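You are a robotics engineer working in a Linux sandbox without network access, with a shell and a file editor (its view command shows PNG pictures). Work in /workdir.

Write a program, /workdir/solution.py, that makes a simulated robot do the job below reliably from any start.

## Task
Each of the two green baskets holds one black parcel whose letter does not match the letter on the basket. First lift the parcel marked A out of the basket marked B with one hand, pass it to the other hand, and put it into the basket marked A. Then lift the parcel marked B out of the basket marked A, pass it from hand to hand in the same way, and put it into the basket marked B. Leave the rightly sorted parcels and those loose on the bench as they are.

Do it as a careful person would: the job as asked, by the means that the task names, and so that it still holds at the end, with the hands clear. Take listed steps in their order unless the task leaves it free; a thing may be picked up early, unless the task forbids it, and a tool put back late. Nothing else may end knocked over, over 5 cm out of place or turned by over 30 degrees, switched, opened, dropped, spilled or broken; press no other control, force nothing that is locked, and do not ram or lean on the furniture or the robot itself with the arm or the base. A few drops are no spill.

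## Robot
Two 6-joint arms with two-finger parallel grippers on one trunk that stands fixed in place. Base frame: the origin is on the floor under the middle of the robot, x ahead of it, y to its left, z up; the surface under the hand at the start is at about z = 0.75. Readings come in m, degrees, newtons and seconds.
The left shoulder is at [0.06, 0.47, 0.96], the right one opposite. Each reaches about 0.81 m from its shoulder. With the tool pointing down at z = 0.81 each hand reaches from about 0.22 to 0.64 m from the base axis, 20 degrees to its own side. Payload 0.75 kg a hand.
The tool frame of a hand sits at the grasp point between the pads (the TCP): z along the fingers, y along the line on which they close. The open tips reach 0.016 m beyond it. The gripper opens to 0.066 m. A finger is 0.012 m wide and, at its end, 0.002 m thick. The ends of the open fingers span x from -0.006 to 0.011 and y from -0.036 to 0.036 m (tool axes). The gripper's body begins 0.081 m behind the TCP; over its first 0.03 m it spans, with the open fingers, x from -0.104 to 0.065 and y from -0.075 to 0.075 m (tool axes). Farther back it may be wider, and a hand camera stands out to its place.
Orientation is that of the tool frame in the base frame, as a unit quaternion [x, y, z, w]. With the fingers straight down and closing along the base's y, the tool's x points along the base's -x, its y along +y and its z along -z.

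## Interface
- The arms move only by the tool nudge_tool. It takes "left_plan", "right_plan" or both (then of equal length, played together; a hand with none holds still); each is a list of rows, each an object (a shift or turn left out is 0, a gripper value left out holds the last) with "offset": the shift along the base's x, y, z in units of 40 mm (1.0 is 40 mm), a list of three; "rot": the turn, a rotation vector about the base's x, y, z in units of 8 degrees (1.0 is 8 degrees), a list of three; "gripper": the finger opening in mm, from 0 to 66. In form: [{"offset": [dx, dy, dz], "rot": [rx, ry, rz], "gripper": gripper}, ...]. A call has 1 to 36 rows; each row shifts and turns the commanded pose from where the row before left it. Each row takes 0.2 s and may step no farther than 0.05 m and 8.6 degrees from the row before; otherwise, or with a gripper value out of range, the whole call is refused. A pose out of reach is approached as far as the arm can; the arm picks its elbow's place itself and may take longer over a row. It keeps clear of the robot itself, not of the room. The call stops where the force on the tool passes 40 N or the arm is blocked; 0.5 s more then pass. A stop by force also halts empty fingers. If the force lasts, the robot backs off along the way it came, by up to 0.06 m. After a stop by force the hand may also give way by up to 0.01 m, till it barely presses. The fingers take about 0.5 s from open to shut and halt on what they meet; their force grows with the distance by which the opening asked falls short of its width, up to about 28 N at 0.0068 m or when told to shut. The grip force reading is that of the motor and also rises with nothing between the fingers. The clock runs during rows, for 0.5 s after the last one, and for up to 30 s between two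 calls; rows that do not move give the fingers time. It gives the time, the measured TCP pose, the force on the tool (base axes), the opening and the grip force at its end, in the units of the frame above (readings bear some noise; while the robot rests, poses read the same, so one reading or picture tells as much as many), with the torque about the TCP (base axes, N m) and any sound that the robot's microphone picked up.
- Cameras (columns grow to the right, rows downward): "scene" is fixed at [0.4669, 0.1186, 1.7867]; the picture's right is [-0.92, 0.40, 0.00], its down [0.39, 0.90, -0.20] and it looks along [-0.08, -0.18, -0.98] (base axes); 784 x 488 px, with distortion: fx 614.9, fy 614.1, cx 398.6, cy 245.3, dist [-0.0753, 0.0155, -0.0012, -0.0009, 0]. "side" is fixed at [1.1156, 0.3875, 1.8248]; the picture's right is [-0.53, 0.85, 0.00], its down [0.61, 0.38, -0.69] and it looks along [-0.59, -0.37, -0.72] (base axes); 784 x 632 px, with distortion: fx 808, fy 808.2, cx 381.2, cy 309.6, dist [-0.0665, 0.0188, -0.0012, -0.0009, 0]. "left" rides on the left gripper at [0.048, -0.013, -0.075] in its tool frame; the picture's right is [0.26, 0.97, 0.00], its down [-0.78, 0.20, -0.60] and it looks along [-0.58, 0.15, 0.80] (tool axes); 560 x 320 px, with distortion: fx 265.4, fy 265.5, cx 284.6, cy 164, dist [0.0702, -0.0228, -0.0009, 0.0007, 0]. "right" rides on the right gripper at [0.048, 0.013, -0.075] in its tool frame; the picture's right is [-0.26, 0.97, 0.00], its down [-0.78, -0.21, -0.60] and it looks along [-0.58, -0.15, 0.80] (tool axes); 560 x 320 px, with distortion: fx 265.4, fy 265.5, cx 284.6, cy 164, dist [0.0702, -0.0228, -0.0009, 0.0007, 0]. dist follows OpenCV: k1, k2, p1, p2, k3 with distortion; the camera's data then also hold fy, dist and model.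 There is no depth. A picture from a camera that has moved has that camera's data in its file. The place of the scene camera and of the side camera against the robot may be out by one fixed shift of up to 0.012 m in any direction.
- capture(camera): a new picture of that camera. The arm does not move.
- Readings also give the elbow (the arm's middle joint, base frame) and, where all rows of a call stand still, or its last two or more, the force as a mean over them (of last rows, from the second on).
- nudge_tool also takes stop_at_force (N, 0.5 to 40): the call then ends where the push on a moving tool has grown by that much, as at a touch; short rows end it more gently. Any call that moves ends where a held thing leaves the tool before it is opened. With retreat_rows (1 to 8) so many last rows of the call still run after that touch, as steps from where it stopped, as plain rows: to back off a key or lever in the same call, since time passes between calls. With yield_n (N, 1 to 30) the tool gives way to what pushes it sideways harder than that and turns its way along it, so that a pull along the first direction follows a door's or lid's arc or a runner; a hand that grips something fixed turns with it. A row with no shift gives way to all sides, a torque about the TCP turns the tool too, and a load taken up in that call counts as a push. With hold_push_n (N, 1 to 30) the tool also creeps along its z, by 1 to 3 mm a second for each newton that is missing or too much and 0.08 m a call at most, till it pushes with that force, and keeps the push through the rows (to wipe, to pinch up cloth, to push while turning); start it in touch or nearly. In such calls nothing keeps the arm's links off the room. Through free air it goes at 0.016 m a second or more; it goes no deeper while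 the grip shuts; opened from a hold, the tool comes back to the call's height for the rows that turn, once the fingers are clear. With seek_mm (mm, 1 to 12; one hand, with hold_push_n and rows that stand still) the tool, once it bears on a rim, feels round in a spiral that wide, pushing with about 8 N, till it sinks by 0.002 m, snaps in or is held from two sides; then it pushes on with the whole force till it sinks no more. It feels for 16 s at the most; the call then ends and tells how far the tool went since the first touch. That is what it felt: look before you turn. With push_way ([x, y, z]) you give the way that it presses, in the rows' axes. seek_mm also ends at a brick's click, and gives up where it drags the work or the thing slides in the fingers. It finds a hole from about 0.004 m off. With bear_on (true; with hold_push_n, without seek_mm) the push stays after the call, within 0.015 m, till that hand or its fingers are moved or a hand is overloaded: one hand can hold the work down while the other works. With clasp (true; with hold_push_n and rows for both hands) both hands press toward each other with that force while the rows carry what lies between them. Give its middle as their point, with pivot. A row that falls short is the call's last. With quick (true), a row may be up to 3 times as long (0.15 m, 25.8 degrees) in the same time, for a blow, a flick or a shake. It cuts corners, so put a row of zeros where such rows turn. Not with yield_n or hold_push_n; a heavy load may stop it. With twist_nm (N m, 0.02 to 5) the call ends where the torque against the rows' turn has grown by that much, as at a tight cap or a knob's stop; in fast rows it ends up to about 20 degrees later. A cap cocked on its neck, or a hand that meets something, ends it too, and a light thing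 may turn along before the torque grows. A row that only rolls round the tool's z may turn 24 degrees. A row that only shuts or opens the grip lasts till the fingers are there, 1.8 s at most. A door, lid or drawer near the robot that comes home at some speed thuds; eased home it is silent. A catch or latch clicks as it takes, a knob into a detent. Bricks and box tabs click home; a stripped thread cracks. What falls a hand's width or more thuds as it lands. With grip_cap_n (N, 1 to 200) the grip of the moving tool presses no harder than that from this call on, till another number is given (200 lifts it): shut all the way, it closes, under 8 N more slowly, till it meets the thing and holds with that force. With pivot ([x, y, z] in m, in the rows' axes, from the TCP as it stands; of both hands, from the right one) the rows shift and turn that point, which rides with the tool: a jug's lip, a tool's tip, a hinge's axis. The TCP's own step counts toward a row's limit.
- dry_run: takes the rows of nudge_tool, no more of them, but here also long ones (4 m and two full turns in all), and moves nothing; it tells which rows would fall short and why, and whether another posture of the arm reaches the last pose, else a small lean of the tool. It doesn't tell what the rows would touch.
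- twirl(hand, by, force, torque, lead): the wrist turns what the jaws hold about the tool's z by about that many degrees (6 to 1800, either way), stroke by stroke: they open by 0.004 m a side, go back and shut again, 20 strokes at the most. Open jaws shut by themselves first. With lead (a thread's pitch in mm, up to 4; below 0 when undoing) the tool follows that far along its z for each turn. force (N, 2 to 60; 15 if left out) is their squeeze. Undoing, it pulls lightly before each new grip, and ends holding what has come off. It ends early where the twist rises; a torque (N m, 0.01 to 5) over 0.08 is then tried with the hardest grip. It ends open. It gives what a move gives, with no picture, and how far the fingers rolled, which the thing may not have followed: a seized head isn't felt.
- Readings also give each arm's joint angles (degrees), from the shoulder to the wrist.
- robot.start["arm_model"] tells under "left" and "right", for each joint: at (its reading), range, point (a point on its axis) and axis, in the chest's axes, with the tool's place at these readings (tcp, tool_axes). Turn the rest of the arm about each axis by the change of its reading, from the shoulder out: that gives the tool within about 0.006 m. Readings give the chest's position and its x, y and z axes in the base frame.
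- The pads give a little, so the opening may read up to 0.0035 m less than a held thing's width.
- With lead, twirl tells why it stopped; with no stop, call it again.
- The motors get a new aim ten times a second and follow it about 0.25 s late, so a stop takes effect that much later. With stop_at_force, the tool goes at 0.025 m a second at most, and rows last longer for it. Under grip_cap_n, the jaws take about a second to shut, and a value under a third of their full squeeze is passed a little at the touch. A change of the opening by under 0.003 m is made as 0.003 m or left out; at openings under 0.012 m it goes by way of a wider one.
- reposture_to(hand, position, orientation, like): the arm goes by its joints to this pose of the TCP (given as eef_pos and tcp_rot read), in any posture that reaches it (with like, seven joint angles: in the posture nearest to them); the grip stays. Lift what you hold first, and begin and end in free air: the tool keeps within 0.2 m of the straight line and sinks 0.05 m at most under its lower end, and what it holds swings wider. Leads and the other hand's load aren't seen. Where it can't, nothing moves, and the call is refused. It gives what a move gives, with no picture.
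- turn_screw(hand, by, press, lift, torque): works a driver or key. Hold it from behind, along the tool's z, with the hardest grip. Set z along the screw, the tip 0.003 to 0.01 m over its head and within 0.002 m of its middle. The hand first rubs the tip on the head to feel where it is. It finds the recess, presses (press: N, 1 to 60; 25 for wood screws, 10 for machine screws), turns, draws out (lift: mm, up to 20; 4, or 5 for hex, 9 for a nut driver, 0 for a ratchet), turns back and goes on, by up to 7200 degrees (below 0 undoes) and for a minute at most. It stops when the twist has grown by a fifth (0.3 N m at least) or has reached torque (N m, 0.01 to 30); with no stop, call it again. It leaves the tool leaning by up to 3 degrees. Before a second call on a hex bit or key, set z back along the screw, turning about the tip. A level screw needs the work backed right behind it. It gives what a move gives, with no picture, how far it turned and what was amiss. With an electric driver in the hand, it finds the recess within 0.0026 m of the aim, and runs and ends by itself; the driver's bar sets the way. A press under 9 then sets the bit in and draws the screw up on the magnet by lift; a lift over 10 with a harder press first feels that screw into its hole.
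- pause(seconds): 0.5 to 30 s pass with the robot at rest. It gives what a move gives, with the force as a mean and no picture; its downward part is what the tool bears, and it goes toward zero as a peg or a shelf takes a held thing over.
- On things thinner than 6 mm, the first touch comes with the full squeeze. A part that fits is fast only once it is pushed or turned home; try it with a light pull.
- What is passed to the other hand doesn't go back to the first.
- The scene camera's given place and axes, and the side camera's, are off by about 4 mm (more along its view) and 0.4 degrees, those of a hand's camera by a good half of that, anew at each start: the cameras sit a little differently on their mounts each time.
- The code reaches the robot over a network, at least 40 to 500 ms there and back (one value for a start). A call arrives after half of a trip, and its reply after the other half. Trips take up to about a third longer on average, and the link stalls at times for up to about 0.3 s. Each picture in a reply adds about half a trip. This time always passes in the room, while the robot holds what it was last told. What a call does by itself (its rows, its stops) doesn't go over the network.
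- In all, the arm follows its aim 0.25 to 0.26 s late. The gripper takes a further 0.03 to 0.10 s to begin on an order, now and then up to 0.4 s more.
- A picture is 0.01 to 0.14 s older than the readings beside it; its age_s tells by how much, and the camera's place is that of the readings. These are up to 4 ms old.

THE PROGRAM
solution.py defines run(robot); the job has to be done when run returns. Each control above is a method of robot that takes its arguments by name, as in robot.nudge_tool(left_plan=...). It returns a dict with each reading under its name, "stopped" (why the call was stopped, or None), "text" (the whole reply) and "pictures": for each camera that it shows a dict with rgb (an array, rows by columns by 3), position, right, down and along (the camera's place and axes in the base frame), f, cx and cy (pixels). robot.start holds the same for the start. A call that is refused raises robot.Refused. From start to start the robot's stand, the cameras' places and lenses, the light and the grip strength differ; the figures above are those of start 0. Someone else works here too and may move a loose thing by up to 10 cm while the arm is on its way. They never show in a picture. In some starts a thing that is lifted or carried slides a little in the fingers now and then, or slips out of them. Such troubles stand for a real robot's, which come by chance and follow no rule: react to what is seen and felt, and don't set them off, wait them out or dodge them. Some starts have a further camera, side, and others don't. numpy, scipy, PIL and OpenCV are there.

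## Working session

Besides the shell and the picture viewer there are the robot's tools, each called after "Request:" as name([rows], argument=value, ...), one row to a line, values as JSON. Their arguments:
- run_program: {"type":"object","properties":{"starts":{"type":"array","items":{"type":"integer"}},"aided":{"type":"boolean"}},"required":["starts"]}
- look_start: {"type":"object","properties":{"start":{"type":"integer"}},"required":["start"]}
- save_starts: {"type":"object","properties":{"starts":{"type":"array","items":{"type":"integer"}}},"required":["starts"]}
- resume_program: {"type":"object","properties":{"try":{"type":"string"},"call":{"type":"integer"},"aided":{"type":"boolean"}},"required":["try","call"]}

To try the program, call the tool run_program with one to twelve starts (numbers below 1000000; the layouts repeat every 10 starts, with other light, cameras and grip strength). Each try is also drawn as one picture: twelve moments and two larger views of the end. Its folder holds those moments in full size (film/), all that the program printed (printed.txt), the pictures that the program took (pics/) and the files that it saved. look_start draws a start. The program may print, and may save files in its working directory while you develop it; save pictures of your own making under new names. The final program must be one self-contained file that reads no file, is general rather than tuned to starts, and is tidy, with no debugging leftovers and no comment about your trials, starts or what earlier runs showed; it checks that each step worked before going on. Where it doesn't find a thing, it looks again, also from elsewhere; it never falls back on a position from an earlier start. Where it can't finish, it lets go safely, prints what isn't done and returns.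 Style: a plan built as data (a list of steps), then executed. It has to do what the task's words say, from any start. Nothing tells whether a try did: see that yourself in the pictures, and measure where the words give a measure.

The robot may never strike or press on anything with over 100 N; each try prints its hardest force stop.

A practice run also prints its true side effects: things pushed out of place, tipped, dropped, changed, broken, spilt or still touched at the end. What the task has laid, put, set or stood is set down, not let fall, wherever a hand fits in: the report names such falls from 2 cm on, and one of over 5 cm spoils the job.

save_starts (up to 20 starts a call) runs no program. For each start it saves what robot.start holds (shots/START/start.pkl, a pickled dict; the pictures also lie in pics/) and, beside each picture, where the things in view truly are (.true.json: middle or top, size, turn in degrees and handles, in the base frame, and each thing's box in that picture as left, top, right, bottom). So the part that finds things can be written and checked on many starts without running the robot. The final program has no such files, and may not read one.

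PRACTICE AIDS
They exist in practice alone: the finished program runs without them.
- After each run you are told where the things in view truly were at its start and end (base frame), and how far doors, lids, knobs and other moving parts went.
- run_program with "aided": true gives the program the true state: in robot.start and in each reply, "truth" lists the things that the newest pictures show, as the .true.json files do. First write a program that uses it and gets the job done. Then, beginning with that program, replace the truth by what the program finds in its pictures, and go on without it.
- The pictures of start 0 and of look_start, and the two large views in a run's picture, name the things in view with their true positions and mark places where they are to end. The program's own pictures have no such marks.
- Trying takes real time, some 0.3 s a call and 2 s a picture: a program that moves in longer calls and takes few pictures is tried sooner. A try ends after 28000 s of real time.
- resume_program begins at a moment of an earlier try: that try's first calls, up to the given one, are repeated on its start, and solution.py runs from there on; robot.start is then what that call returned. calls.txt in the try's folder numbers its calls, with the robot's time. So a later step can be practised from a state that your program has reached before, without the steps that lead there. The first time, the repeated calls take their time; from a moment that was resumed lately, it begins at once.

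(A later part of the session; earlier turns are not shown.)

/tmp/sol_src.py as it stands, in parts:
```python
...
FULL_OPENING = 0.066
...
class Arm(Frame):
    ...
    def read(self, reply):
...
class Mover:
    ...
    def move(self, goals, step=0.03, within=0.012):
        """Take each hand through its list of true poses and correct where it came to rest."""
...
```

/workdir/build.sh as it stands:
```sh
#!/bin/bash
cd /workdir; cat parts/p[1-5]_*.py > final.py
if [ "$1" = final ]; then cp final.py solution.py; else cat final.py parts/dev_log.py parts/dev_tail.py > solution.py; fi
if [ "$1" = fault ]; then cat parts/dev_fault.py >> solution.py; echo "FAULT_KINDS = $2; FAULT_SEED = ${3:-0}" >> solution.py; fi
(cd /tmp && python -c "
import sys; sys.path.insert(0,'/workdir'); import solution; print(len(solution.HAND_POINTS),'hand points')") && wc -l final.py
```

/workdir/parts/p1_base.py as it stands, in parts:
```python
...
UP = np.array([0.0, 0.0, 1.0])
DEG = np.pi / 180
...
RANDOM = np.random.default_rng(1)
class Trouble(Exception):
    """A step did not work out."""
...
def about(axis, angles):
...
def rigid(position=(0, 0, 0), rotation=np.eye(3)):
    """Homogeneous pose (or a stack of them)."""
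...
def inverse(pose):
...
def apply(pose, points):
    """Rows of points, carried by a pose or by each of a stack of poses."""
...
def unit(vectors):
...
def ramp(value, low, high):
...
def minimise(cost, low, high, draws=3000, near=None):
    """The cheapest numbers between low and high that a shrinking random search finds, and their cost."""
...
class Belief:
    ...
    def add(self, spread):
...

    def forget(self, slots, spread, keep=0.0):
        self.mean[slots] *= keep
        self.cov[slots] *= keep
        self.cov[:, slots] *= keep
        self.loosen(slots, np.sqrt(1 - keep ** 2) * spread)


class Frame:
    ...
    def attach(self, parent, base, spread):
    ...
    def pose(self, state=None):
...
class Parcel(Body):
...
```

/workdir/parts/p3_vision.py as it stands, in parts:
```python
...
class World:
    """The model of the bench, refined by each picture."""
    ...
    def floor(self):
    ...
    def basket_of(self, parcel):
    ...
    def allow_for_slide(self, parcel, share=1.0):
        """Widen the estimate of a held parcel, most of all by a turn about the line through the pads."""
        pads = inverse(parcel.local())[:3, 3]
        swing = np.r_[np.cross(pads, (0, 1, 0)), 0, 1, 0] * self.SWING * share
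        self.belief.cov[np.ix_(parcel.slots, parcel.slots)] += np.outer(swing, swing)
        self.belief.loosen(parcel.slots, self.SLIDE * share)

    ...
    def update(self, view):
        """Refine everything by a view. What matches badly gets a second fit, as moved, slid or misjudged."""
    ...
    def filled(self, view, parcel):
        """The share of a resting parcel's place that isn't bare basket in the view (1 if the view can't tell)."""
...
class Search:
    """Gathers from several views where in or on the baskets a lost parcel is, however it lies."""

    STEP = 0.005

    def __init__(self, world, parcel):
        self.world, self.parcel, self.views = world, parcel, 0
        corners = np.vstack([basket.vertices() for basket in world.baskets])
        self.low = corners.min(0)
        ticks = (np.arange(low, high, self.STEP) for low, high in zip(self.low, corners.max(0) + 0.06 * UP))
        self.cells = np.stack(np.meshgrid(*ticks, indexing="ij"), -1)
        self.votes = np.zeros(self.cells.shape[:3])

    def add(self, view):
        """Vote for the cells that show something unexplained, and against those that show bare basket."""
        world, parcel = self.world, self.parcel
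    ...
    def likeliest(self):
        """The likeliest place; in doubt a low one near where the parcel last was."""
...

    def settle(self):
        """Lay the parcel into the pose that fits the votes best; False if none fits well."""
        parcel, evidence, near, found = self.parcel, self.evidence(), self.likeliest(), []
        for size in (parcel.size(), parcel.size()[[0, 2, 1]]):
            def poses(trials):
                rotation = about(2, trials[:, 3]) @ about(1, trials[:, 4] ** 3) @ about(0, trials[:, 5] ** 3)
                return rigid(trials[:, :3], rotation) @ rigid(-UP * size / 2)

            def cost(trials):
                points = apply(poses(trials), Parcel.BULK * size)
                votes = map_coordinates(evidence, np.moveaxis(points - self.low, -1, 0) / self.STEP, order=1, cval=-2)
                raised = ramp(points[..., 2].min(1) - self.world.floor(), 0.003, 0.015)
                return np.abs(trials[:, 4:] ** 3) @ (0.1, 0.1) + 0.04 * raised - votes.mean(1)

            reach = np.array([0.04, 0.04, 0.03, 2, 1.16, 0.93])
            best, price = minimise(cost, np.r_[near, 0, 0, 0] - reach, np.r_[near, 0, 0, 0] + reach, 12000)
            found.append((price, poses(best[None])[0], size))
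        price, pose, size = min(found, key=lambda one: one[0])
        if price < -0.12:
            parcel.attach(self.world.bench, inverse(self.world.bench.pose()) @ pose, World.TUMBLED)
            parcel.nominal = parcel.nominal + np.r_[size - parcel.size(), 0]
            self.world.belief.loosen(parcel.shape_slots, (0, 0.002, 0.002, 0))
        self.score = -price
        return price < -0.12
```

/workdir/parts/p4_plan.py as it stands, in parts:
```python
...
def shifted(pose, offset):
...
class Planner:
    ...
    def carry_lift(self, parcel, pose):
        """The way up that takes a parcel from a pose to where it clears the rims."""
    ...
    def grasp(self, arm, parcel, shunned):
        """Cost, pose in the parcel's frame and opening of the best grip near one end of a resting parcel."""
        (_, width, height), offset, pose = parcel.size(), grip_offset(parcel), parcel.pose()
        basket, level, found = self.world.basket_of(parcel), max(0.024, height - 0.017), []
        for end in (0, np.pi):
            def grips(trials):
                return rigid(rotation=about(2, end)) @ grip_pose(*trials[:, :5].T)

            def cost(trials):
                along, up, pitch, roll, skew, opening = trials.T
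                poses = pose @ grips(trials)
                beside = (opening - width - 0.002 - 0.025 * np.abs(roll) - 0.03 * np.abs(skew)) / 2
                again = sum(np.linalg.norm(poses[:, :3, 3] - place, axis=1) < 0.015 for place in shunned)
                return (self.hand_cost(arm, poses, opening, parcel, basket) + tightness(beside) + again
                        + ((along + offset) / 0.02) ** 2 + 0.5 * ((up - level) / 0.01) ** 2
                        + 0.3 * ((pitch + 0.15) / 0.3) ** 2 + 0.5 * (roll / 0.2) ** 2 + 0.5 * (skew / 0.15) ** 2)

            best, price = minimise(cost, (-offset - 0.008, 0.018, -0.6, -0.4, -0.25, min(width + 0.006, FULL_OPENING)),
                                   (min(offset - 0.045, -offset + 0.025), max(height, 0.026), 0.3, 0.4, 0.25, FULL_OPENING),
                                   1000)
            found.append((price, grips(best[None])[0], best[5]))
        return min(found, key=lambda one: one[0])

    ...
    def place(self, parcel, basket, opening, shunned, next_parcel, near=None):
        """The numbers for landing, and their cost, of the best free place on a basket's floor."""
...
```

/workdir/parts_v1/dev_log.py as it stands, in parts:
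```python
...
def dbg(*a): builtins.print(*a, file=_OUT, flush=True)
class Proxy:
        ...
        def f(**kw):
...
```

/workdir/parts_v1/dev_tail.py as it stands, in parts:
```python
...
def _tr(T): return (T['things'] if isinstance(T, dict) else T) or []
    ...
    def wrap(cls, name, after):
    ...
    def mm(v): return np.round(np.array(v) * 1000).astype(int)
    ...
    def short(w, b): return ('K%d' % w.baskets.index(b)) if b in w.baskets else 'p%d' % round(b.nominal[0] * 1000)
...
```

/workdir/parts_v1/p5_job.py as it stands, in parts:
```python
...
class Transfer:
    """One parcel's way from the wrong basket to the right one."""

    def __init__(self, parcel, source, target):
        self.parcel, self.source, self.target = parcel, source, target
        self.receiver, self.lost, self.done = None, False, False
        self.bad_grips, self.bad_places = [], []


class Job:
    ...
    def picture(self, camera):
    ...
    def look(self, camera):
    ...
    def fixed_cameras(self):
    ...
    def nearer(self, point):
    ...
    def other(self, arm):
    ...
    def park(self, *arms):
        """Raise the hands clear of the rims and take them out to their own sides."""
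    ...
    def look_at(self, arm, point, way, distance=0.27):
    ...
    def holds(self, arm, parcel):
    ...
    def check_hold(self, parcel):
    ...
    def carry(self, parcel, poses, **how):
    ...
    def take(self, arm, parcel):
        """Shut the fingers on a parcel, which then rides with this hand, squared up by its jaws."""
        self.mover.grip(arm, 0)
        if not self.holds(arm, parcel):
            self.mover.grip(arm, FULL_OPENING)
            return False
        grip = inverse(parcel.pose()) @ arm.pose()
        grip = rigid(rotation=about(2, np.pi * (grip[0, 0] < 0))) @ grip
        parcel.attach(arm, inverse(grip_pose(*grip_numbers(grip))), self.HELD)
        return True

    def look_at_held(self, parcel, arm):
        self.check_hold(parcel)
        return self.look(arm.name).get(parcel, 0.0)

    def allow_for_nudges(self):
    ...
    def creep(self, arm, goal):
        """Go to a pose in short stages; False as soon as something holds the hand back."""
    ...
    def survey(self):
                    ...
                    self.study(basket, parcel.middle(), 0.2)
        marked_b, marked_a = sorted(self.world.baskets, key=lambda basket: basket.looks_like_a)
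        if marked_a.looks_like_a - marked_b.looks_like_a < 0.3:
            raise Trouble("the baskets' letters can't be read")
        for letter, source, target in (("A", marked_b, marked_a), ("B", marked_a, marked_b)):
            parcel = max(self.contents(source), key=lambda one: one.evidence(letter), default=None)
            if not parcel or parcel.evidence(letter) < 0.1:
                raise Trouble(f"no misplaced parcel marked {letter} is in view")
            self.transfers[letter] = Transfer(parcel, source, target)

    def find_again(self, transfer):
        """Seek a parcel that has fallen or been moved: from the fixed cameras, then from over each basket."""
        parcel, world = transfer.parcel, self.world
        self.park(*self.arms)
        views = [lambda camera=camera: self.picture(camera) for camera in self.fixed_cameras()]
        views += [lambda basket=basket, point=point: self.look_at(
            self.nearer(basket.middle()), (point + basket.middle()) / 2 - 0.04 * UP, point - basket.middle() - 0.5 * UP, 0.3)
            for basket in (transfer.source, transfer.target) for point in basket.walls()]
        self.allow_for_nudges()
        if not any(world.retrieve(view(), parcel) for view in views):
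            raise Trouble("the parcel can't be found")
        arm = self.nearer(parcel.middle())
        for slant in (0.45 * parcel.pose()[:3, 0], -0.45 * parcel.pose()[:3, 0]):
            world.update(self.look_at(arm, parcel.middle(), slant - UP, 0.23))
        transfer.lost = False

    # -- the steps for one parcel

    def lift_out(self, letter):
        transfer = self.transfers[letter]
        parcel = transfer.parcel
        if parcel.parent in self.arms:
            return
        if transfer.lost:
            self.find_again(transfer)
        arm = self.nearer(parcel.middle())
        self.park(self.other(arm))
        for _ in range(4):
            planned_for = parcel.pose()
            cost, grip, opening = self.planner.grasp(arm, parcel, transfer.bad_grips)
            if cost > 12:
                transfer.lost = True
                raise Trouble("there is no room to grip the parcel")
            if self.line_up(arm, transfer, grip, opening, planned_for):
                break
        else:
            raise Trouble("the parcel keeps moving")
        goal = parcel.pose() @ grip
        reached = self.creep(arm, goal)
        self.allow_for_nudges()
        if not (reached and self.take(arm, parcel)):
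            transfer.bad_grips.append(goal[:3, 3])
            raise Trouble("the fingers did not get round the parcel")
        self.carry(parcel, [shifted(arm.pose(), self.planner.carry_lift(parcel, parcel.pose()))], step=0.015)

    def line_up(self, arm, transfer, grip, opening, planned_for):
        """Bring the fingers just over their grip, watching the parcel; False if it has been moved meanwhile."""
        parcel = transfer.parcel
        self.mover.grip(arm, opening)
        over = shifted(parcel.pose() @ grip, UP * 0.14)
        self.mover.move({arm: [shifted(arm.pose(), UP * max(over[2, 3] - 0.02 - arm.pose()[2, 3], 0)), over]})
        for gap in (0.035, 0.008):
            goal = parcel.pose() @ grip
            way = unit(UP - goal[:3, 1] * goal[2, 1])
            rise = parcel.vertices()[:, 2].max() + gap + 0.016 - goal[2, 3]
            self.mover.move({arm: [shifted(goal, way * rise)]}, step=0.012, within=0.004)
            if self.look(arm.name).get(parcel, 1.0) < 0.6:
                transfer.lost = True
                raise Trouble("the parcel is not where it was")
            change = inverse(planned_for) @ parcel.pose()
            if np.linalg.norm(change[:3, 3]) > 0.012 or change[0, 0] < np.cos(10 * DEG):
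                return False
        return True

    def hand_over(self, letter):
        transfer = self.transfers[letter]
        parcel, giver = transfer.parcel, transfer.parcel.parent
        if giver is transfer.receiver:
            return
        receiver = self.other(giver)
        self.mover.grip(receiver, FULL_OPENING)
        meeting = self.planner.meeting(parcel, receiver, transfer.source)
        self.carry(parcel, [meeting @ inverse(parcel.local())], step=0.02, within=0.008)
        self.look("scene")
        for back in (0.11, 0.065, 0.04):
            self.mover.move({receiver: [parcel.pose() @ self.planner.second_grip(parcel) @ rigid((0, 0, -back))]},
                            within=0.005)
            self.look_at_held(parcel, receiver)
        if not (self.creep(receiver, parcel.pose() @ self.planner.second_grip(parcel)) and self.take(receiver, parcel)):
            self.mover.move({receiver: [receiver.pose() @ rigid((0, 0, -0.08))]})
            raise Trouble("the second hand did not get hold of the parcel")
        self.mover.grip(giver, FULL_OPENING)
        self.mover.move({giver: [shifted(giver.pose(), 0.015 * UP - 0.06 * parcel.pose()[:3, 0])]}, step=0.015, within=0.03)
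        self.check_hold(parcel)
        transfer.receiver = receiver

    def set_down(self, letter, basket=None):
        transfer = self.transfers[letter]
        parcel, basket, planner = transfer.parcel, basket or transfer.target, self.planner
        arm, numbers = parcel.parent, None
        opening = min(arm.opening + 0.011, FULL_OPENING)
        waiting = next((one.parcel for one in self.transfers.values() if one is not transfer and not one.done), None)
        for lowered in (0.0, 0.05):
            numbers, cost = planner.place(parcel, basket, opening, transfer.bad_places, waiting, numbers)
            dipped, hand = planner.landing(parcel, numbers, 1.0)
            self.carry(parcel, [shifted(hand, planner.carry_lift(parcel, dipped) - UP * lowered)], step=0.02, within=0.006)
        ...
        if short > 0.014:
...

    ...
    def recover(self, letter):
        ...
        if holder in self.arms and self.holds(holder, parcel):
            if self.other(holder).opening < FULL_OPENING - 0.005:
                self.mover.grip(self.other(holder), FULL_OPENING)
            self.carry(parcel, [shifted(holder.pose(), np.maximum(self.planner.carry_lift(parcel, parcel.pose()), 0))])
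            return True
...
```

```bash
cd /workdir && cat parts/dev_log.py parts/dev_tail.py parts/dev_fault.py; cat t_seq.py; cat lg.sh; cat t_sum.py
```

```text
# ================= dev only
import builtins, pickle, traceback, time as _time
_OUT = open('out.txt', 'w')
LOG = []
def dbg(*a): builtins.print(*a, file=_OUT, flush=True)
class Proxy:
    def __init__(s, robot):
        s.robot = robot; s.start = robot.start; s.Refused = robot.Refused; s.last = robot.start; s.truth = robot.start.get('truth')
        LOG.append(('start', None, robot.start))
    def __getattr__(s, name):
        def f(**kw):
            r = getattr(s.robot, name)(**kw)
            LOG.append((name, kw, r))
            if name == 'capture': s.truth = r.get('truth')
            else:
                s.last = r
                odd = [k for k in r if 'reach' in k or 'sound' in k]
                if r['stopped'] or odd: dbg('   !!', r['stopped'], [(k, r[k]) for k in odd])
            return r
        return f


_run = run
def _tr(T): return (T['things'] if isinstance(T, dict) else T) or []
def run(robot):
    robot = Proxy(robot); snaps = []; t0 = _time.process_time()
    def wrap(cls, name, after):
        f = getattr(cls, name)
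        def g(self, *a, **k):
            r = f(self, *a, **k); after(self, r, *a, **k); return r
        setattr(cls, name, g)
    def mm(v): return np.round(np.array(v) * 1000).astype(int)
    def dg(v): return np.round(np.array(v) / DEG, 1)
    def short(w, b): return ('K%d' % w.baskets.index(b)) if b in w.baskets else 'p%d' % round(b.nominal[0] * 1000)
    def pic(self, camera, f=Job.picture):
        v = f(self, camera); v.name = camera; v.rgb = LOG[-1][2]['pictures'][camera]['rgb']; v.n = len(LOG) - 1
        snaps.append((v.n, camera, pickle.dumps(_plain(self.world)))); return v
    Job.picture = pic
    def draw(w, view):
        im = view.rgb[..., ::-1].copy(); h = np.isnan(view.maps['green']); im[h] //= 2; im[h, 2] += 30
        for o in w.outlines(view, w.baskets + w.parcels):
            for p in o.pixels: cv2.circle(im, tuple(int(round(x)) for x in p), 1, (0, 255, 255) if o.body in w.parcels else (255, 0, 255), -1)
        if im.shape[0] > 320 and w.baskets:
            c = view.pixels(np.mean([b.middle() for b in w.baskets], 0)[None])[0]
            x = int(np.clip(c[0] - 280, 0, im.shape[1] - 560)); y = int(np.clip(c[1] - 160, 0, im.shape[0] - 320)); im = im[y:y + 320, x:x + 560]
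        cv2.imwrite('o%03d_%s.jpg' % (view.n, view.name), im)
    def upd(w, m, view):
        fr = view.frame.parent or view.frame; x = w.belief.mean[fr.slots]; extra = ''
        T = [t for t in _tr(robot.truth) if 'size' in t and 'parcel' in t['name']]
        for p in w.parcels:
            if p in m and T and (p.parent is not w.bench or any(p is t.parcel for t in JOB[0].transfers.values())):
                t = min(T, key=lambda t: np.linalg.norm(p.middle() - t['centre']))
                extra += f" | {short(w,p)} d{mm(p.middle()-t['centre'])} yaw{(heading(p.pose()[:3,0])/DEG-t['yaw']+90)%180-90:.0f} tilt{np.arccos(min(1,p.pose()[2,2]))/DEG:.0f}/{t['tilt']} sz{mm(p.size())}"
        dbg(f"  look {view.n} {view.name} err{mm(x[:3])}{dg(x[3:])}", ' '.join(f'{short(w,b)}:{v:.2f}' for b, v in m.items()), extra); draw(w, view)
    wrap(World, 'update', upd)
    wrap(World, 'retrieve', lambda w, r, view, p, *a: (dbg(f'  retrieve {short(w,p)} -> {r} at {mm(p.middle())} size {mm(p.size())}'), draw(w, view)))
    wrap(World, 'discover', lambda w, r, view: (dbg('  cut', mm(r)) if r else 0, draw(w, view)))
    wrap(Planner, 'grasp', lambda s, r, arm, p, *a: dbg(f'  grasp {arm.name} cost {r[0]:.2f} tcp {mm((p.pose()@r[1])[:3,3])} rel {mm(r[1][:3,3])} z {np.round(r[1][:3,2],2)} open {mm(r[2])}'))
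    wrap(Planner, 'place', lambda s, r, p, b, *a: dbg(f'  place cost {r[1]:.2f} at {mm(r[0][:2]-b.middle()[:2])} ang {dg(r[0][2:])} grip {mm(grip_numbers(inverse(p.local()))[:2])} {dg(grip_numbers(inverse(p.local()))[2])}'))
    wrap(Planner, 'meeting', lambda s, r, *a: dbg(f'  meeting {mm(r[:3,3])} x {np.round(r[:3,0],2)}'))
    wrap(Mover, 'grip', lambda s, r, arm, o: dbg(f'  grip {arm.name} {mm(o)} -> {arm.opening*1000:.1f}') if o == 0 else 0)
    def fol(s, r, readings, step):
        if step <= 0.012:
            for a, P in readings.items(): dbg(f"    mv {len(LOG)-1} {a.name} to {mm(P[-1][:3,3])} err {mm(a.base[:3,3]-P[-1][:3,3])} F {np.round(robot.last[a.name+'_force'])}")
    wrap(Mover, 'follow', fol)
    wrap(Job, 'survey', lambda j, r: dbg('  letters', ' '.join(f'{short(j.world, b)}:{b.looks_like_a:.2f}{mm(b.size()) if b in j.world.parcels else str()}' for b in j.world.baskets + j.world.parcels), 'bench', mm(j.world.floor() - .004)))
    JOB = []; wrap(Job, '__init__', lambda j, r, *a: JOB.append(j))
    for name in ('survey', 'lift_out', 'hand_over', 'set_down', 'confirm', 'find_again', 'recover'):
        def mk(f, name):
            def g(self, *a, **k):
                dbg(f"== {name} call {len(LOG)-1} t={robot.last['time_s']:.0f}")
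                try: return f(self, *a, **k)
                except Trouble as e: dbg('  TROUBLE', name, e); raise
            return g
        setattr(Job, name, mk(getattr(Job, name), name))
    try: _run(robot)
    except Exception: dbg(traceback.format_exc()); print('CRASH')
    dbg(f"end t={robot.last['time_s']:.0f} cpu {_time.process_time()-t0:.0f}")
    pickle.dump(LOG, open('log.pkl', 'wb')); pickle.dump(snaps, open('snaps.pkl', 'wb'))
def _plain(root):
    table, ids = [], {}
    def enc(o):
        if isinstance(o, (Frame, Belief, World)):
            if id(o) not in ids:
                ids[id(o)] = len(table); table.append(None); table[ids[id(o)]] = (type(o).__name__, {k: enc(v) for k, v in vars(o).items()})
            return ('@', ids[id(o)])
        if isinstance(o, list): return [enc(v) for v in o]
        if isinstance(o, dict): return {k: enc(v) for k, v in o.items()}
        return o
    enc(root); return table


# ================= dev only: fault injection
import zlib
FAULT_KINDS = None
_run2 = run
def run(robot):
    rng = np.random.default_rng(zlib.crc32(robot.start['pictures']['scene']['rgb'].tobytes()) + FAULT_SEED)
    todo = {L: FAULT_KINDS[rng.integers(len(FAULT_KINDS))] for L in 'AB'}
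    dbg('FAULTS', todo); state = {'step': None, 'n': 0}
    for name in ('lift_out', 'hand_over', 'set_down', 'confirm', 'recover'):
        def mk(f, name):
            def g(self, letter, *a, **k):
                state.update(step=name, letter=letter, n=0, job=self); return f(self, letter, *a, **k)
            return g
        setattr(Job, name, mk(getattr(Job, name), name))
    line_up = Job.line_up
    def lu(self, arm, transfer, *a):
        if todo.get(state['letter']) == 'never': pass
        return line_up(self, arm, transfer, *a)
    call = Mover.call
    def faulty(self, plans, moving=()):
        job = state.get('job'); kind = job and todo.get(state['letter'])
        if kind:
            p = job.transfers[state['letter']].parcel; arm = p.parent
            if arm in moving and state['step'] == kind[0]:
                state['n'] += 1
                if state['n'] == kind[1]:
                    rows = plans[arm]; m = max(1, int(round(len(rows) * rng.uniform(*kind[2])))); todo[state['letter']] = None
                    rows = rows[:m] + [dict(r) for r in rows[m:m + 2]]; rows[min(m, len(rows) - 1)]['gripper'] = min(66, arm.opening * 1000 + rng.uniform(3, 9))
                    self.robot.nudge_tool(**{arm.name + '_plan': rows + [{}] * 2})
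                    reply = self.robot.nudge_tool(**{arm.name + '_plan': [{'gripper': 0}] * 2}); reply = dict(reply, stopped='injected: the held thing left the tool')
                    for a in self.arms: a.arrive(reply) if a in moving else a.read(reply)
                    dbg('  INJECT drop at', np.round(arm.base[:3, 3], 3), [(t['name'][:12], t['centre'], t['yaw'], t['tilt']) for t in _tr(reply.get('truth')) if t['name'].startswith('11 by 5')])
                    return reply['stopped']
        return call(self, plans, moving)
    Mover.call = faulty
    _run2(robot)
# vision-only replay of whole logged runs; -v prints each look, -o N,M draws those looks
from devlib import *
args=sys.argv[1:]; V='-v' in args; O=[]
if '-o' in args: i=args.index('-o'); O=[int(x) for x in args[i+1].split(',')]; del args[i:i+2]
S=build(('p1_base','p2_arms','p3_vision','p4_plan','p5_job')); mm=lambda v:np.round(np.array(v)*1000).astype(int)
ims=[]; ALL=[]; TE=[]; HD=[]
for f in [a for a in args if a[0]!='-']:
    L=pickle.load(open(f+'/log.pkl','rb')); w=S.World(L[0][2]); survey=True; lost=se=None; TT={}; tg=[]; worst=[]; low=[]
    for i,(n,kw,r) in enumerate(L):
        if n=='nudge_tool':
            for a in w.arms:
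                rows=kw.get(a.name+'_plan'); g=rows and rows[0].get('gripper')
                if rows and g is None and any('gripper' in x for x in rows): a.read(r); continue
                if rows and g is None: a.aim=(a.joints,a.slack); a.arrive(r)
                else: a.read(r)
                held=[p for p in w.parcels if p.parent is a]
                if held and rows and g is None and hasattr(w,'allow_for_slide'): w.allow_for_slide(held[0])
                if g is not None and w.parcels and survey:
                    survey=False; V and print(f,' '.join(f'{b.looks_like_a:.2f}{mm(b.size()) if b in w.parcels else ""}' for b in w.baskets+sorted(w.parcels,key=lambda p:p.middle()[0])),mm(w.floor()-.004))
                if g==0 and a.opening>0.02 and not held:
                    p=min(w.parcels,key=lambda p:np.linalg.norm(p.middle()-a.pose()[:3,3])); tg.append(p)
                    grip=S.inverse(p.pose())@a.pose(); grip=S.rigid(rotation=S.about(2,np.pi*(grip[0,0]<0)))@grip
                    p.attach(a,S.inverse(S.grip_pose(*S.grip_numbers(grip))),S.Job.HELD)
                elif held and (g or a.opening<0.012):
                    p=held[0]; m=p.middle(); h=S.heading(p.pose()[:3,0]); p.attach(w.bench,S.rigid((*m[:2],.004),S.about(2,h)),w.RESTING)
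                    if not g: lost=p
        elif n=='capture':
            c=kw['camera']; v=w.view(c,r['pictures'][c]); m={}
            if not w.baskets: w.find_baskets(v)
            elif lost:
                se=se or S.Search(w,lost); t0=time.process_time(); se.add(v); lk=se.likeliest()
                for t in things(r.get('truth') or []):
                    if t['name'].startswith('11 by 5'): TT[t['name']]=t
                if not (i+2<len(L) and (L[i+1][0]=='capture' or L[i+2][0]=='capture' or (i+3<len(L) and L[i+3][0]=='capture'))):
                    t1=time.process_time(); ok=se.settle(); t=min(TT.values(),key=lambda t:np.linalg.norm(lost.middle()-t['centre'])); P=lost.pose()
                    print('   retrieve',f[-3:],i,se.views,ok,round(se.score,2),t['name'][8:12],'z',t['centre'][2],'d',mm(lost.middle()-t['centre']),'yaw',round((np.degrees(S.heading(P[:3,0]))-t['yaw']+90)%180-90),'pitch,roll',np.round(np.degrees(np.arcsin(P[2,:2]))),'tilt',t['tilt'],mm(lost.size()),'cpu',round(t1-t0,1),round(time.process_time()-t1,1)); lost=se=None
                    if '-s' in args and t['centre'][2]>0.85: break
            else:
                for p in w.parcels:
                    if p.parent in w.arms and c!='scene' and not hasattr(w,'allow_for_slide'): w.belief.loosen(p.slots,S.Job.SLIDE)
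                m=w.update(v)
            if survey: w.discover(v); w.read_letters(v)
            T=[t for t in things(r.get('truth') or []) if 'size' in t and 'parcel' in t['name']]; ex=''
            for p in w.parcels:
                if p in m and T:
                    t=min(T,key=lambda t:np.linalg.norm(p.middle()-t['centre'])); d=p.middle()-t['centre']; tilt=np.degrees(np.arccos(min(1,p.pose()[2,2])))
                    if np.linalg.norm(d)<0.04:
                        if p.parent in w.arms: ex+=f" | held d{mm(d)} tilt{tilt:.0f}/{t['tilt']} sz{mm(p.size())}"; worst.append(round(tilt-min(t['tilt'],180-t['tilt'])))
                        if p.parent in w.arms: TE.append(worst[-1]); HD.append(d)
                        ALL.append((m[p],*d,*((p.size()-t['size'])[1:]),p.parent in w.arms))
                    if m[p]<0.7: low.append((i,mm(p.size()[0]).item(),round(m[p].item(),2)))
            if V: print('  ',i,c,' '.join(f'{mm(b.size()[0])}:{x:.2f}' for b,x in m.items()),ex)
            if i in O: ims.append(crop(overlay(S,w,v,r['pictures'][c]['rgb'],f'{i} {c}'),w,v))
    print('    end sizes',*[mm(p.size()) for p in dict.fromkeys(tg)],'tilt errs',worst,'low',low)
A=np.array(ALL); print('match',A[:,0].mean().round(3),'mean d,dW,dH',mm(A[:,1:6].mean(0)),'sd',mm(A[:,1:6].std(0)))
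print('tilt rms',np.sqrt(np.mean(np.square(TE))).round(2),'max',np.abs(TE).max(),'held rms',mm(np.sqrt(np.mean(np.square(HD),0))))
if ims: mont(ims,'view/a.png',3)
#!/bin/bash
# condensed log: lg.sh run [pattern]
grep -v "^    mv" runs/$1/out.txt | sed -n '/== lift_out/,$p' | grep -E "${2:-INJ|TROUB|retr|grasp|place|== (lift|hand|set|conf)|grip }" | sed -E 's/err\[[^]]*\]\[[^]]*\]//; s/K[01]:[0-9.]+ //g; s/; the commanded.*//' | awk '/place/{p=$0;next} {if(p){print p;p=""} print}' | cut -c1-200
# per-run digest: moves of things between calls, planner costs, troubles
import pickle,sys,re,numpy as np
for f in sys.argv[1:]:
    o=open(f+'/out.txt').read()
    print(f, 'grasps',re.findall(r'grasp \w+ cost ([\d.]+)',o),'place',re.findall(r'place cost ([\d.]+)',o),'tilt',' '.join(re.findall(r'tilt(\d+/\d+)',''.join(l for l in o.split('\n') if 'look' in l).replace('tilt0/0','')))[:150],re.findall(r'end t.*',o))
    for l in o.split('\n'):
        if 'TROUBLE' in l or '!!' in l or 'Traceback' in l or 'retrieve' in l: print('    ',l[:200])
    L=pickle.load(open(f+'/log.pkl','rb')); last={}
    for i,(n,kw,r) in enumerate(L):
        T=r.get('truth'); T=(T['things'] if isinstance(T,dict) else T) or []
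        for t in T:
            if 'centre' not in t or abs(t['centre'][1])>0.3: continue
            k=t['name']+(str(t['centre'][1]>-0.03) if t['name']=='basket' else ''); c=np.array(t['centre'])
            if k in last and np.linalg.norm(c-last[k])>0.004 and max(c[2],last[k][2])<(0.785 if '11 by 5' in k else 1): print('      moved',i,k[:14],np.round((c-last[k])*1000),t['yaw'])
            last[k]=c
```

```bash
cd /workdir && cat devlib.py && python - <<'EOF'
import re
s=open('parts/p3_vision.py').read()
old=s[s.index("            def cost(trials):\n                points = apply(poses(trials), Parcel.BULK * size)"):s.index("            reach = np.array([0.04, 0.04, 0.03, 2, 1.16, 0.93])")]
new='''            def votes(points):
                return map_coordinates(evidence, np.moveaxis(points - self.low, -1, 0) / self.STEP, order=1, cval=-2)

            def cost(trials):
                inside = apply(poses(trials), Parcel.BULK * size)
                around = apply(poses(trials), self.SHELL * (size + 0.014) - UP * 0.007)
                raised = ramp(inside[..., 2].min(1) - self.world.floor(), 0.003, 0.015)
                return (np.abs(trials[:, 4:] ** 3) @ (0.1, 0.1) + 0.04 * raised - votes(inside).mean(1)
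                        + 0.6 * np.maximum(votes(around), 0).mean(1))

'''
s=s.replace(old,new)
s=s.replace('''    STEP = 0.005

    def __init__(self, world, parcel):''','''    STEP = 0.005
    SHELL = np.array([(x, y, z) for x in np.linspace(-0.5, 0.5, 9) for y in (-0.5, 0, 0.5) for z in (0.3, 0.55, 1)
                      if abs(x) == 0.5 or abs(y) == 0.5 or z == 1])

    def __init__(self, world, parcel):''')
open('parts/p3_vision.py','w').write(s)
EOF
ls runs | tr '\n' ' '; (timeout 560 python t_seq.py -s runs/013_* > /tmp/a.txt 2>&1 &) ; timeout 560 python t_seq.py -s runs/014_* > /tmp/b.txt 2>&1; sleep 5; grep retrieve /tmp/a.txt /tmp/b.txt | cut -d: -f2-
```

```text
import pickle, sys, types, numpy as np, cv2, time
from m2 import mont
def build(files=('p1_base','p2_arms','p3_vision')):
    m=types.ModuleType('sol'); sys.modules['sol']=m
    src=''.join(open(f'/workdir/parts/{f}.py').read() for f in files)
    import os
    for kv in os.environ.get('SUB','').split(';;'):
        if kv: a,b=kv.split('=>'); assert a in src,a; src=src.replace(a,b)
    open('/tmp/sol_src.py','w').write(src)
    exec(compile(src,'/tmp/sol_src.py','exec'),m.__dict__); return m
def things(T): return (T['things'] if isinstance(T,dict) else T) or []
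def overlay(S,w,view,rgb,text=''):
    im=rgb[...,::-1].copy(); im[np.isnan(view.maps['green'])]//=2; im[np.isnan(view.maps['green']),2]+=30
    for o in w.outlines(view,w.baskets+w.parcels):
        for p in o.pixels: cv2.circle(im,tuple(int(round(x)) for x in p),1,(0,255,255) if o.body in w.parcels else (255,0,255),-1)
    cv2.putText(im,text,(5,15),0,0.5,(255,255,0),1)
    return im
def report(S,w,T):
    out=[]
    for b in w.baskets+w.parcels:
        c=b.middle(); c2=[t for t in T if 'size' in t and (t['name']=='basket')==(b in w.baskets)]
        t=min(c2,key=lambda t:np.linalg.norm(c-t['centre']))
        yaw=np.degrees(S.heading(b.pose()[:3,0]))-t['yaw']+(90 if b in w.baskets else 0)
        out.append(f"{t['name'][:13]:13s} d{np.round((c-t['centre'])*1000).astype(int)} yaw{(yaw+90)%180-90:5.1f} size{np.round(b.shape()*1000).astype(int)} A{b.looks_like_a:5.2f}")
    return '\n'.join(out)
def crop(im,w=None,view=None):
    if im.shape[0]==320: return im
    c=view.pixels(np.mean([b.middle() for b in w.baskets],0)[None])[0]
    x=int(np.clip(c[0]-245,0,im.shape[1]-490)); y=int(np.clip(c[1]-165,0,im.shape[0]-330))
    return im[y:y+320,x:x+490]
def replay(S,f,each):
    L=pickle.load(open(f+'/log.pkl','rb')); w=S.World(L[0][2]); T={}
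    for n,kw,r in L:
        for t in things(r.get('truth') or []): T.setdefault((t['name'],round(t['centre'][1],1)),t)
    for n,kw,r in L[1:]:
        if n=='nudge_tool':
            for a in w.arms:
                if a.name+'_plan' in kw: a.aim=(a.joints,a.slack); a.arrive(r)
                else: a.read(r)
        elif n=='capture':
            c=kw['camera']; each(w,c,w.view(c,r['pictures'][c]),r['pictures'][c]['rgb'])
    return w,list(T.values())
003_start7 004_start5 004_start6 004_start7 005_start5 006_start0 006_start1 006_start2 006_start3 007_start0 007_start1 007_start3 008_start16 009_start1 009_start12 009_start19 009_start9 010_start0 010_start1 011_start2 011_start3 011_start5 011_start6 012_start10 012_start11 012_start12 012_start13 012_start4 012_start7 012_start8 012_start9 013_start100 013_start101 013_start102 013_start103 013_start104 014_start105 014_start106 014_start107 014_start108 014_start109 014_start110    retrieve 100 45 3 True 0.83 by 3 z 0.77 d [ 6 -5 10] yaw -1 pitch,roll [ 0. -0.] tilt 0 [109  32  45] cpu 0.4 0.6
   retrieve 100 109 3 True 0.88 by 4 z 0.775 d [ 2 -3  1] yaw 0 pitch,roll [-0. -0.] tilt 0 [107  38  48] cpu 2.6 0.6
   retrieve 100 132 3 True 0.84 by 4 z 0.775 d [ 1 -3  3] yaw 0 pitch,roll [-0. -0.] tilt 0 [106  36  48] cpu 0.8 0.5
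   retrieve 101 44 3 True 0.9 by 3 z 0.77 d [-1 -2  7] yaw 1 pitch,roll [0. 1.] tilt 0 [108  36  45] cpu 1.0 0.6
   retrieve 101 106 2 True 0.83 by 4 z 0.775 d [-2 -2  1] yaw -1 pitch,roll [ 0. -5.] tilt 0 [105  39  47] cpu 1.0 0.5
   retrieve 102 43 3 True 0.89 by 3 z 0.77 d [0 0 5] yaw -1 pitch,roll [0. 0.] tilt 0 [107  38  44] cpu 0.5 0.5
   retrieve 102 104 3 True 0.74 by 4 z 0.775 d [-2 -2 -1] yaw -1 pitch,roll [-0. -0.] tilt 0 [105  41  48] cpu 0.4 0.5
   retrieve 102 127 3 True 0.66 by 4 z 0.775 d [-3 -3 -1] yaw 1 pitch,roll [-0.  1.] tilt 0 [105  45  48] cpu 2.3 0.5
   retrieve 103 38 3 True 0.89 by 3 z 0.77 d [-1  4  5] yaw 0 pitch,roll [-0. -0.] tilt 0 [109  35  46] cpu 0.7 0.5
   retrieve 103 101 3 True 0.88 by 4 z 0.775 d [ 2  6 -3] yaw 1 pitch,roll [-0. -0.] tilt 0 [107  37  49] cpu 0.6 0.5
   retrieve 104 45 3 True 0.9 by 3 z 0.77 d [ 1 -1  2] yaw 0 pitch,roll [0. 0.] tilt 0 [107  38  43] cpu 1.1 0.6
   retrieve 104 116 2 True 0.86 by 4 z 0.775 d [ 1 -3 -2] yaw -1 pitch,roll [-0.  0.] tilt 0 [105  39  48] cpu 0.8 0.6
   retrieve 105 57 2 True 0.48 by 3 z 0.777 d [10  5 21] yaw -5 pitch,roll [39.  3.] tilt 90 [108  35  46] cpu 0.7 0.7
   retrieve 105 124 3 True 0.61 by 4 z 0.779 d [10 -2 -7] yaw -4 pitch,roll [-0.  0.] tilt 116 [106  40  48] cpu 0.5 0.5
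   retrieve 105 145 3 True 0.48 by 4 z 0.779 d [ 0  0 -6] yaw 3 pitch,roll [-0. -2.] tilt 116 [106  39  48] cpu 0.9 0.5
   retrieve 106 54 2 True 0.88 by 3 z 0.77 d [ 4 -4  5] yaw -1 pitch,roll [ 0. -0.] tilt 0 [107  44  34] cpu 0.7 0.5
   retrieve 106 122 3 True 0.67 by 4 z 0.779 d [ 7 -3 -3] yaw 2 pitch,roll [ 0. -0.] tilt 90 [105  40  48] cpu 0.7 0.6
   retrieve 107 59 4 False -0.12 by 3 z 0.857 d [ 26  36 -83] yaw 14 pitch,roll [0. 0.] tilt 0 [109  46  34] cpu 0.4 0.5
   retrieve 108 60 3 True 0.91 by 3 z 0.77 d [-1  0  5] yaw -1 pitch,roll [ 0. -0.] tilt 180 [108  37  45] cpu 0.5 0.5
   retrieve 108 79 3 True 0.89 by 3 z 0.77 d [1 2 6] yaw 0 pitch,roll [-0.  1.] tilt 180 [108  40  46] cpu 0.8 0.5
   retrieve 108 140 3 True 0.87 by 4 z 0.775 d [-1  3  3] yaw 0 pitch,roll [-0.  0.] tilt 0 [107  38  49] cpu 0.9 0.5
   retrieve 108 178 4 True 0.43 by 4 z 0.861 d [-1  4 13] yaw -2 pitch,roll [-0.  2.] tilt 0 [106  45  48] cpu 0.5 0.6
   retrieve 109 58 3 True 0.88 by 3 z 0.77 d [ 2 -5  5] yaw 0 pitch,roll [0. 0.] tilt 180 [108  37  45] cpu 0.8 0.5
   retrieve 109 139 3 True 0.68 by 4 z 0.779 d [ 3 -4 -8] yaw 1 pitch,roll [ 0. -0.] tilt 90 [106  40  49] cpu 1.6 0.6
   retrieve 110 57 3 True 0.83 by 3 z 0.77 d [-3  0  7] yaw 2 pitch,roll [ 1. -2.] tilt 0 [108  34  46] cpu 0.9 0.6
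   retrieve 110 77 3 True 0.82 by 3 z 0.77 d [ 0 -3  5] yaw 0 pitch,roll [ 2. -1.] tilt 180 [107  37  47] cpu 0.5 0.6
   retrieve 110 156 3 True 0.81 by 4 z 0.774 d [2 1 2] yaw -2 pitch,roll [-0.  0.] tilt 169 [107  36  49] cpu 0.5 0.5
```

```bash
cd /workdir && python - <<'EOF'
s=open('parts/p3_vision.py').read()
s=s.replace('''    SHELL = np.array([(x, y, z) for x in np.linspace(-0.5, 0.5, 9) for y in (-0.5, 0, 0.5) for z in (0.3, 0.55, 1)
                      if abs(x) == 0.5 or abs(y) == 0.5 or z == 1])
''','')
i=s.index('    def settle(self):')
s=s[:i]+'''    def settle(self):
        """Lay the parcel into the pose that fits the votes best; False if none fits well.

        Which of its long faces is up stays open: later pictures share out its width and its height.
        """
        world, parcel, evidence = self.world, self.parcel, self.evidence()
        size = np.r_[parcel.size()[0], np.full(2, parcel.size()[1:].mean())]

        def poses(trials):
            rotation = about(2, trials[:, 3]) @ about(1, trials[:, 4] ** 3) @ about(0, trials[:, 5] ** 3)
            return rigid(trials[:, :3], rotation) @ rigid(-UP * size / 2)

        def cost(trials):
            points = apply(poses(trials), Parcel.BULK * size)
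            votes = map_coordinates(evidence, np.moveaxis(points - self.low, -1, 0) / self.STEP, order=1, cval=-2)
            raised = ramp(points[..., 2].min(1) - world.floor(), 0.003, 0.015)
            return np.abs(trials[:, 4:] ** 3) @ (0.1, 0.1) + 0.04 * raised - votes.mean(1)

        near, reach = np.r_[self.likeliest(), 0, 0, 0], np.array([0.04, 0.04, 0.03, 2, 1.16, 0.93])
        best, price = minimise(cost, near - reach, near + reach, 12000)
        if price > -0.12:
            return False
        parcel.attach(world.bench, inverse(world.bench.pose()) @ poses(best[None])[0], World.TUMBLED)
        parcel.nominal = parcel.nominal + np.r_[size - parcel.size(), 0]
        world.belief.couple(parcel.shape_slots, (0, 0.007, -0.007, 0))
        return True
'''
s=s.replace('''        swing = np.r_[np.cross(pads, (0, 1, 0)), 0, 1, 0] * self.SWING * share
        self.belief.cov[np.ix_(parcel.slots, parcel.slots)] += np.outer(swing, swing)
''','''        self.belief.couple(parcel.slots, np.r_[np.cross(pads, (0, 1, 0)), 0, 1, 0] * self.SWING * share)
''')
open('parts/p3_vision.py','w').write(s)

s=open('parts/p1_base.py').read()
s=s.replace('''    def forget(self, slots, spread, keep=0.0):''','''    def couple(self, slots, change):
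        """Loosen the slots by one unknown multiple of a joint change."""
        self.cov[np.ix_(slots, slots)] += np.outer(change, change)

    def forget(self, slots, spread, keep=0.0):''')
open('parts/p1_base.py','w').write(s)

s=open('parts/p4_plan.py').read()
old=s[s.index("            best, price = minimise(cost, (-offset - 0.008"):s.index("            found.append((price, grips(best[None])[0], best[5]))")]
s=s.replace(old,"            best, price = minimise(cost, low, high, 1000)\n")
s=s.replace('''        for end in (0, np.pi):
            def grips(trials):''','''        low = -offset - 0.008, 0.018, -0.6 - 0.5 * abs(pose[2, 0]), -0.4, -0.25, min(width + 0.006, FULL_OPENING)
        high = min(offset - 0.045, -offset + 0.025), max(height, 0.026), 0.3, 0.4, 0.25, FULL_OPENING
        for end in (0, np.pi):
            def grips(trials):''')
open('parts/p4_plan.py','w').write(s)

s=open('parts/p5_job.py').read()
s=s.replace('''    def __init__(self, parcel, source, target):
        self.parcel, self.source, self.target = parcel, source, target
        self.receiver, self.lost, self.done = None, False, False
''','''    def __init__(self, parcel, source, target, giver, receiver):
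        self.parcel, self.source, self.target, self.giver, self.receiver = parcel, source, target, giver, receiver
        self.passed, self.lost, self.done = False, False, False
''')
s=s.replace('''            self.transfers[letter] = Transfer(parcel, source, target)
''','''            giver = self.nearer(source.middle())
            self.transfers[letter] = Transfer(parcel, source, target, giver, self.other(giver))
''')
s=s.replace('''grip = rigid(rotation=about(2, np.pi * (grip[0, 0] < 0))) @ grip''','''grip = rigid(rotation=about(2, np.pi * (grip[1, 1] > 0))) @ grip''')
s=s.replace('''    def look_at_held(self, parcel, arm):
        self.check_hold(parcel)
        return self.look(arm.name).get(parcel, 0.0)
''','''    def withdraw(self, arm):
        """Open a hand and draw it off the parcel that the other one holds."""
        self.mover.grip(arm, FULL_OPENING)
        away = unit((arm.pose() - self.other(arm).pose())[:3, 3] * (1, 1, 0))
        self.mover.move({arm: [shifted(arm.pose(), 0.015 * UP + 0.06 * away)]}, step=0.015, within=0.03)

    def look_at_held(self, parcel, arm):
        self.check_hold(parcel)
        self.look(arm.name)
''')
old=s[s.index("    def find_again(self, transfer):"):s.index("    # -- the steps for one parcel")]
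s=s.replace(old,'''    def find_again(self, transfer):
        """Seek a parcel that has fallen or been moved: from the fixed cameras, then from all round its likely place."""
        parcel, search = transfer.parcel, Search(self.world, transfer.parcel)
        transfer.lost = True
        self.park(*self.arms)
        self.allow_for_nudges()
        for camera in self.fixed_cameras():
            search.add(self.picture(camera))
        for angle in (RANDOM.uniform() + np.arange(3)) * 120 * DEG:
            point = search.likeliest()
            middle = min((basket.middle() for basket in self.world.baskets), key=lambda one: np.linalg.norm(one - point))
            over = (middle + point) / 2 + about(2, angle) @ (0.11, 0, 0.24)
            search.add(self.look_at(self.nearer(point), point, point - over, 0.3))
        if not search.settle():
            raise Trouble("the parcel can't be found")
        for slant in (0.45, -0.45):
            point = parcel.middle()
            self.world.update(self.look_at(self.nearer(point), point, slant * parcel.pose()[:3, 0] - UP, 0.24))
        transfer.lost = False

''')
old=s[s.index("        arm = self.nearer(parcel.middle())\n        self.park(self.other(arm))\n        for _ in range(4):"):s.index("    def line_up(")]
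s=s.replace(old,'''        for _ in range(4):
            planned_for = parcel.pose()
            arm, grip, opening = self.choose_grip(transfer)
            self.park(self.other(arm))
            if self.line_up(arm, transfer, grip, opening, planned_for):
                break
        else:
            raise Trouble("the parcel keeps moving")
        goal = parcel.pose() @ grip
        reached = self.creep(arm, goal)
        self.allow_for_nudges()
        if not (reached and self.take(arm, parcel)):
            transfer.bad_grips.append(goal[:3, 3])
            raise Trouble("the fingers did not get round the parcel")
        transfer.passed &= arm is transfer.receiver
        self.carry(parcel, [shifted(arm.pose(), self.planner.carry_lift(parcel, parcel.pose()))], step=0.015)

    def choose_grip(self, transfer):
        """Hand, grip and opening for a resting parcel: by the hand whose turn it is, unless that can't get at it."""
        due = transfer.receiver if transfer.passed else transfer.giver
        for arm, limit in ((due, 5), (self.other(due), 4), (due, 12), (self.other(due), 12)):
            cost, grip, opening = self.planner.grasp(arm, transfer.parcel, transfer.bad_grips)
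            if cost < limit:
                return arm, grip, opening
        transfer.lost = True
        raise Trouble("there is no room to grip the parcel")

''')
s=s.replace('''            if self.look(arm.name).get(parcel, 1.0) < 0.6:
                transfer.lost = True
''','''            view = self.picture(arm.name)
            if self.world.update(view).get(parcel, 1.0) < 0.5 or self.world.filled(view, parcel) < 0.85:
                transfer.lost = True
''')
old=s[s.index("        parcel, giver = transfer.parcel, transfer.parcel.parent\n"):s.index("        self.mover.grip(receiver, FULL_OPENING)\n        meeting")]
s=s.replace(old,'''        parcel, giver, receiver = transfer.parcel, transfer.giver, transfer.receiver
        if transfer.passed:
            return
        if parcel.parent is receiver:
            self.set_down(letter, transfer.source)
            raise Trouble("the first hand has yet to lift the parcel out")
''')
old=s[s.index("            self.mover.move({receiver: [receiver.pose() @ rigid((0, 0, -0.08))]})"):s.index("    def set_down(")]
s=s.replace(old,'''            raise Trouble("the second hand did not get hold of the parcel")
        transfer.passed = True
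        self.withdraw(giver)
        self.check_hold(parcel)

''')
s=s.replace('''        transfer = self.transfers[letter]
        self.park(*self.arms)
        if self.look("scene").get(transfer.parcel, 0.0) < 0.6:
            self.find_again(transfer)
        if self.world.basket_of(transfer.parcel) is not transfer.target:
''','''        transfer = self.transfers[letter]
        parcel, target = transfer.parcel, transfer.target
        self.park(*self.arms)
        if self.look("scene").get(parcel, 0.0) < 0.6:
            self.find_again(transfer)
        if self.world.basket_of(parcel) is not target or parcel.middle()[2] > target.middle()[2] + 0.02:
''')
s=s.replace('''            if self.other(holder).opening < FULL_OPENING - 0.005:
                self.mover.grip(self.other(holder), FULL_OPENING)
''','''            if np.linalg.norm(self.other(holder).pose()[:3, 3] - parcel.middle()) < 0.15:
                self.withdraw(self.other(holder))
            self.park(self.other(holder))
''')
open('parts/p5_job.py','w').write(s)

s=open('parts/dev_tail.py').read()
old=s[s.index("    wrap(World, 'retrieve'"):s.index("    wrap(World, 'discover'")]
s=s.replace(old,'''    def settled(se, r):
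        p = se.parcel; T = [t for t in _tr(robot.truth) if t['name'].startswith('11 by 5')]
        dbg(f'  retrieve {short(se.world,p)} -> {r} at {mm(p.middle())} x {np.round(p.pose()[:3,0],2)} z {np.round(p.pose()[:3,2],2)} size {mm(p.size())}', [(mm(t['centre']), t['yaw'], t['tilt']) for t in T])
    wrap(Search, 'settle', settled)
    wrap(Search, 'likeliest', lambda se, r: dbg('  likeliest', mm(r)))
    wrap(World, 'filled', lambda w, r, view, p: dbg(f'    filled {short(w,p)} {r:.2f}'))
    def br(*a, f=best_rectangle):
        r = f(*a); dbg(f'    rectangle {r[0]:.2f} {mm(r[1][:2,3])}'); return r
    globals()['best_rectangle'] = br
''')
open('parts/dev_tail.py','w').write(s)
EOF
sed -i 's/round(se.score,2),//' t_seq.py
./build.sh fault "[('set_down',1,(0.15,1))]" && sed -n '/def hand_over/,/def set_down/p' parts/p5_job.py
```

```text
363 hand points
1476 final.py
    def hand_over(self, letter):
        transfer = self.transfers[letter]
        parcel, giver, receiver = transfer.parcel, transfer.giver, transfer.receiver
        if transfer.passed:
            return
        if parcel.parent is receiver:
            self.set_down(letter, transfer.source)
            raise Trouble("the first hand has yet to lift the parcel out")
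        self.mover.grip(receiver, FULL_OPENING)
        meeting = self.planner.meeting(parcel, receiver, transfer.source)
        self.carry(parcel, [meeting @ inverse(parcel.local())], step=0.02, within=0.008)
        self.look("scene")
        for back in (0.11, 0.065, 0.04):
            self.mover.move({receiver: [parcel.pose() @ self.planner.second_grip(parcel) @ rigid((0, 0, -back))]},
                            within=0.005)
            self.look_at_held(parcel, receiver)
        if not (self.creep(receiver, parcel.pose() @ self.planner.second_grip(parcel)) and self.take(receiver, parcel)):
            raise Trouble("the second hand did not get hold of the parcel")
        transfer.passed = True
        self.withdraw(giver)
        self.check_hold(parcel)

    def set_down(self, letter, basket=None):
```

```bash
cd /workdir && python - <<'EOF'
s=open('parts/p5_job.py').read()
s=s.replace('''        """Open a hand and draw it off the parcel that the other one holds."""
        self.mover.grip(arm, FULL_OPENING)
''','''        """Draw an open hand off the parcel that the other one holds."""
''')
s=s.replace('''        transfer.passed = True
        self.withdraw(giver)
''','''        self.mover.grip(giver, FULL_OPENING)
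        transfer.passed = self.holds(receiver, parcel)
        self.withdraw(giver)
''')
s=s.replace('''                self.withdraw(self.other(holder))
''','''                self.mover.grip(self.other(holder), FULL_OPENING)
                self.withdraw(self.other(holder))
''')
open('parts/p5_job.py','w').write(s)
EOF
./build.sh fault "[('set_down',1,(0.15,1))]"
```

```text
363 hand points
1477 final.py
```

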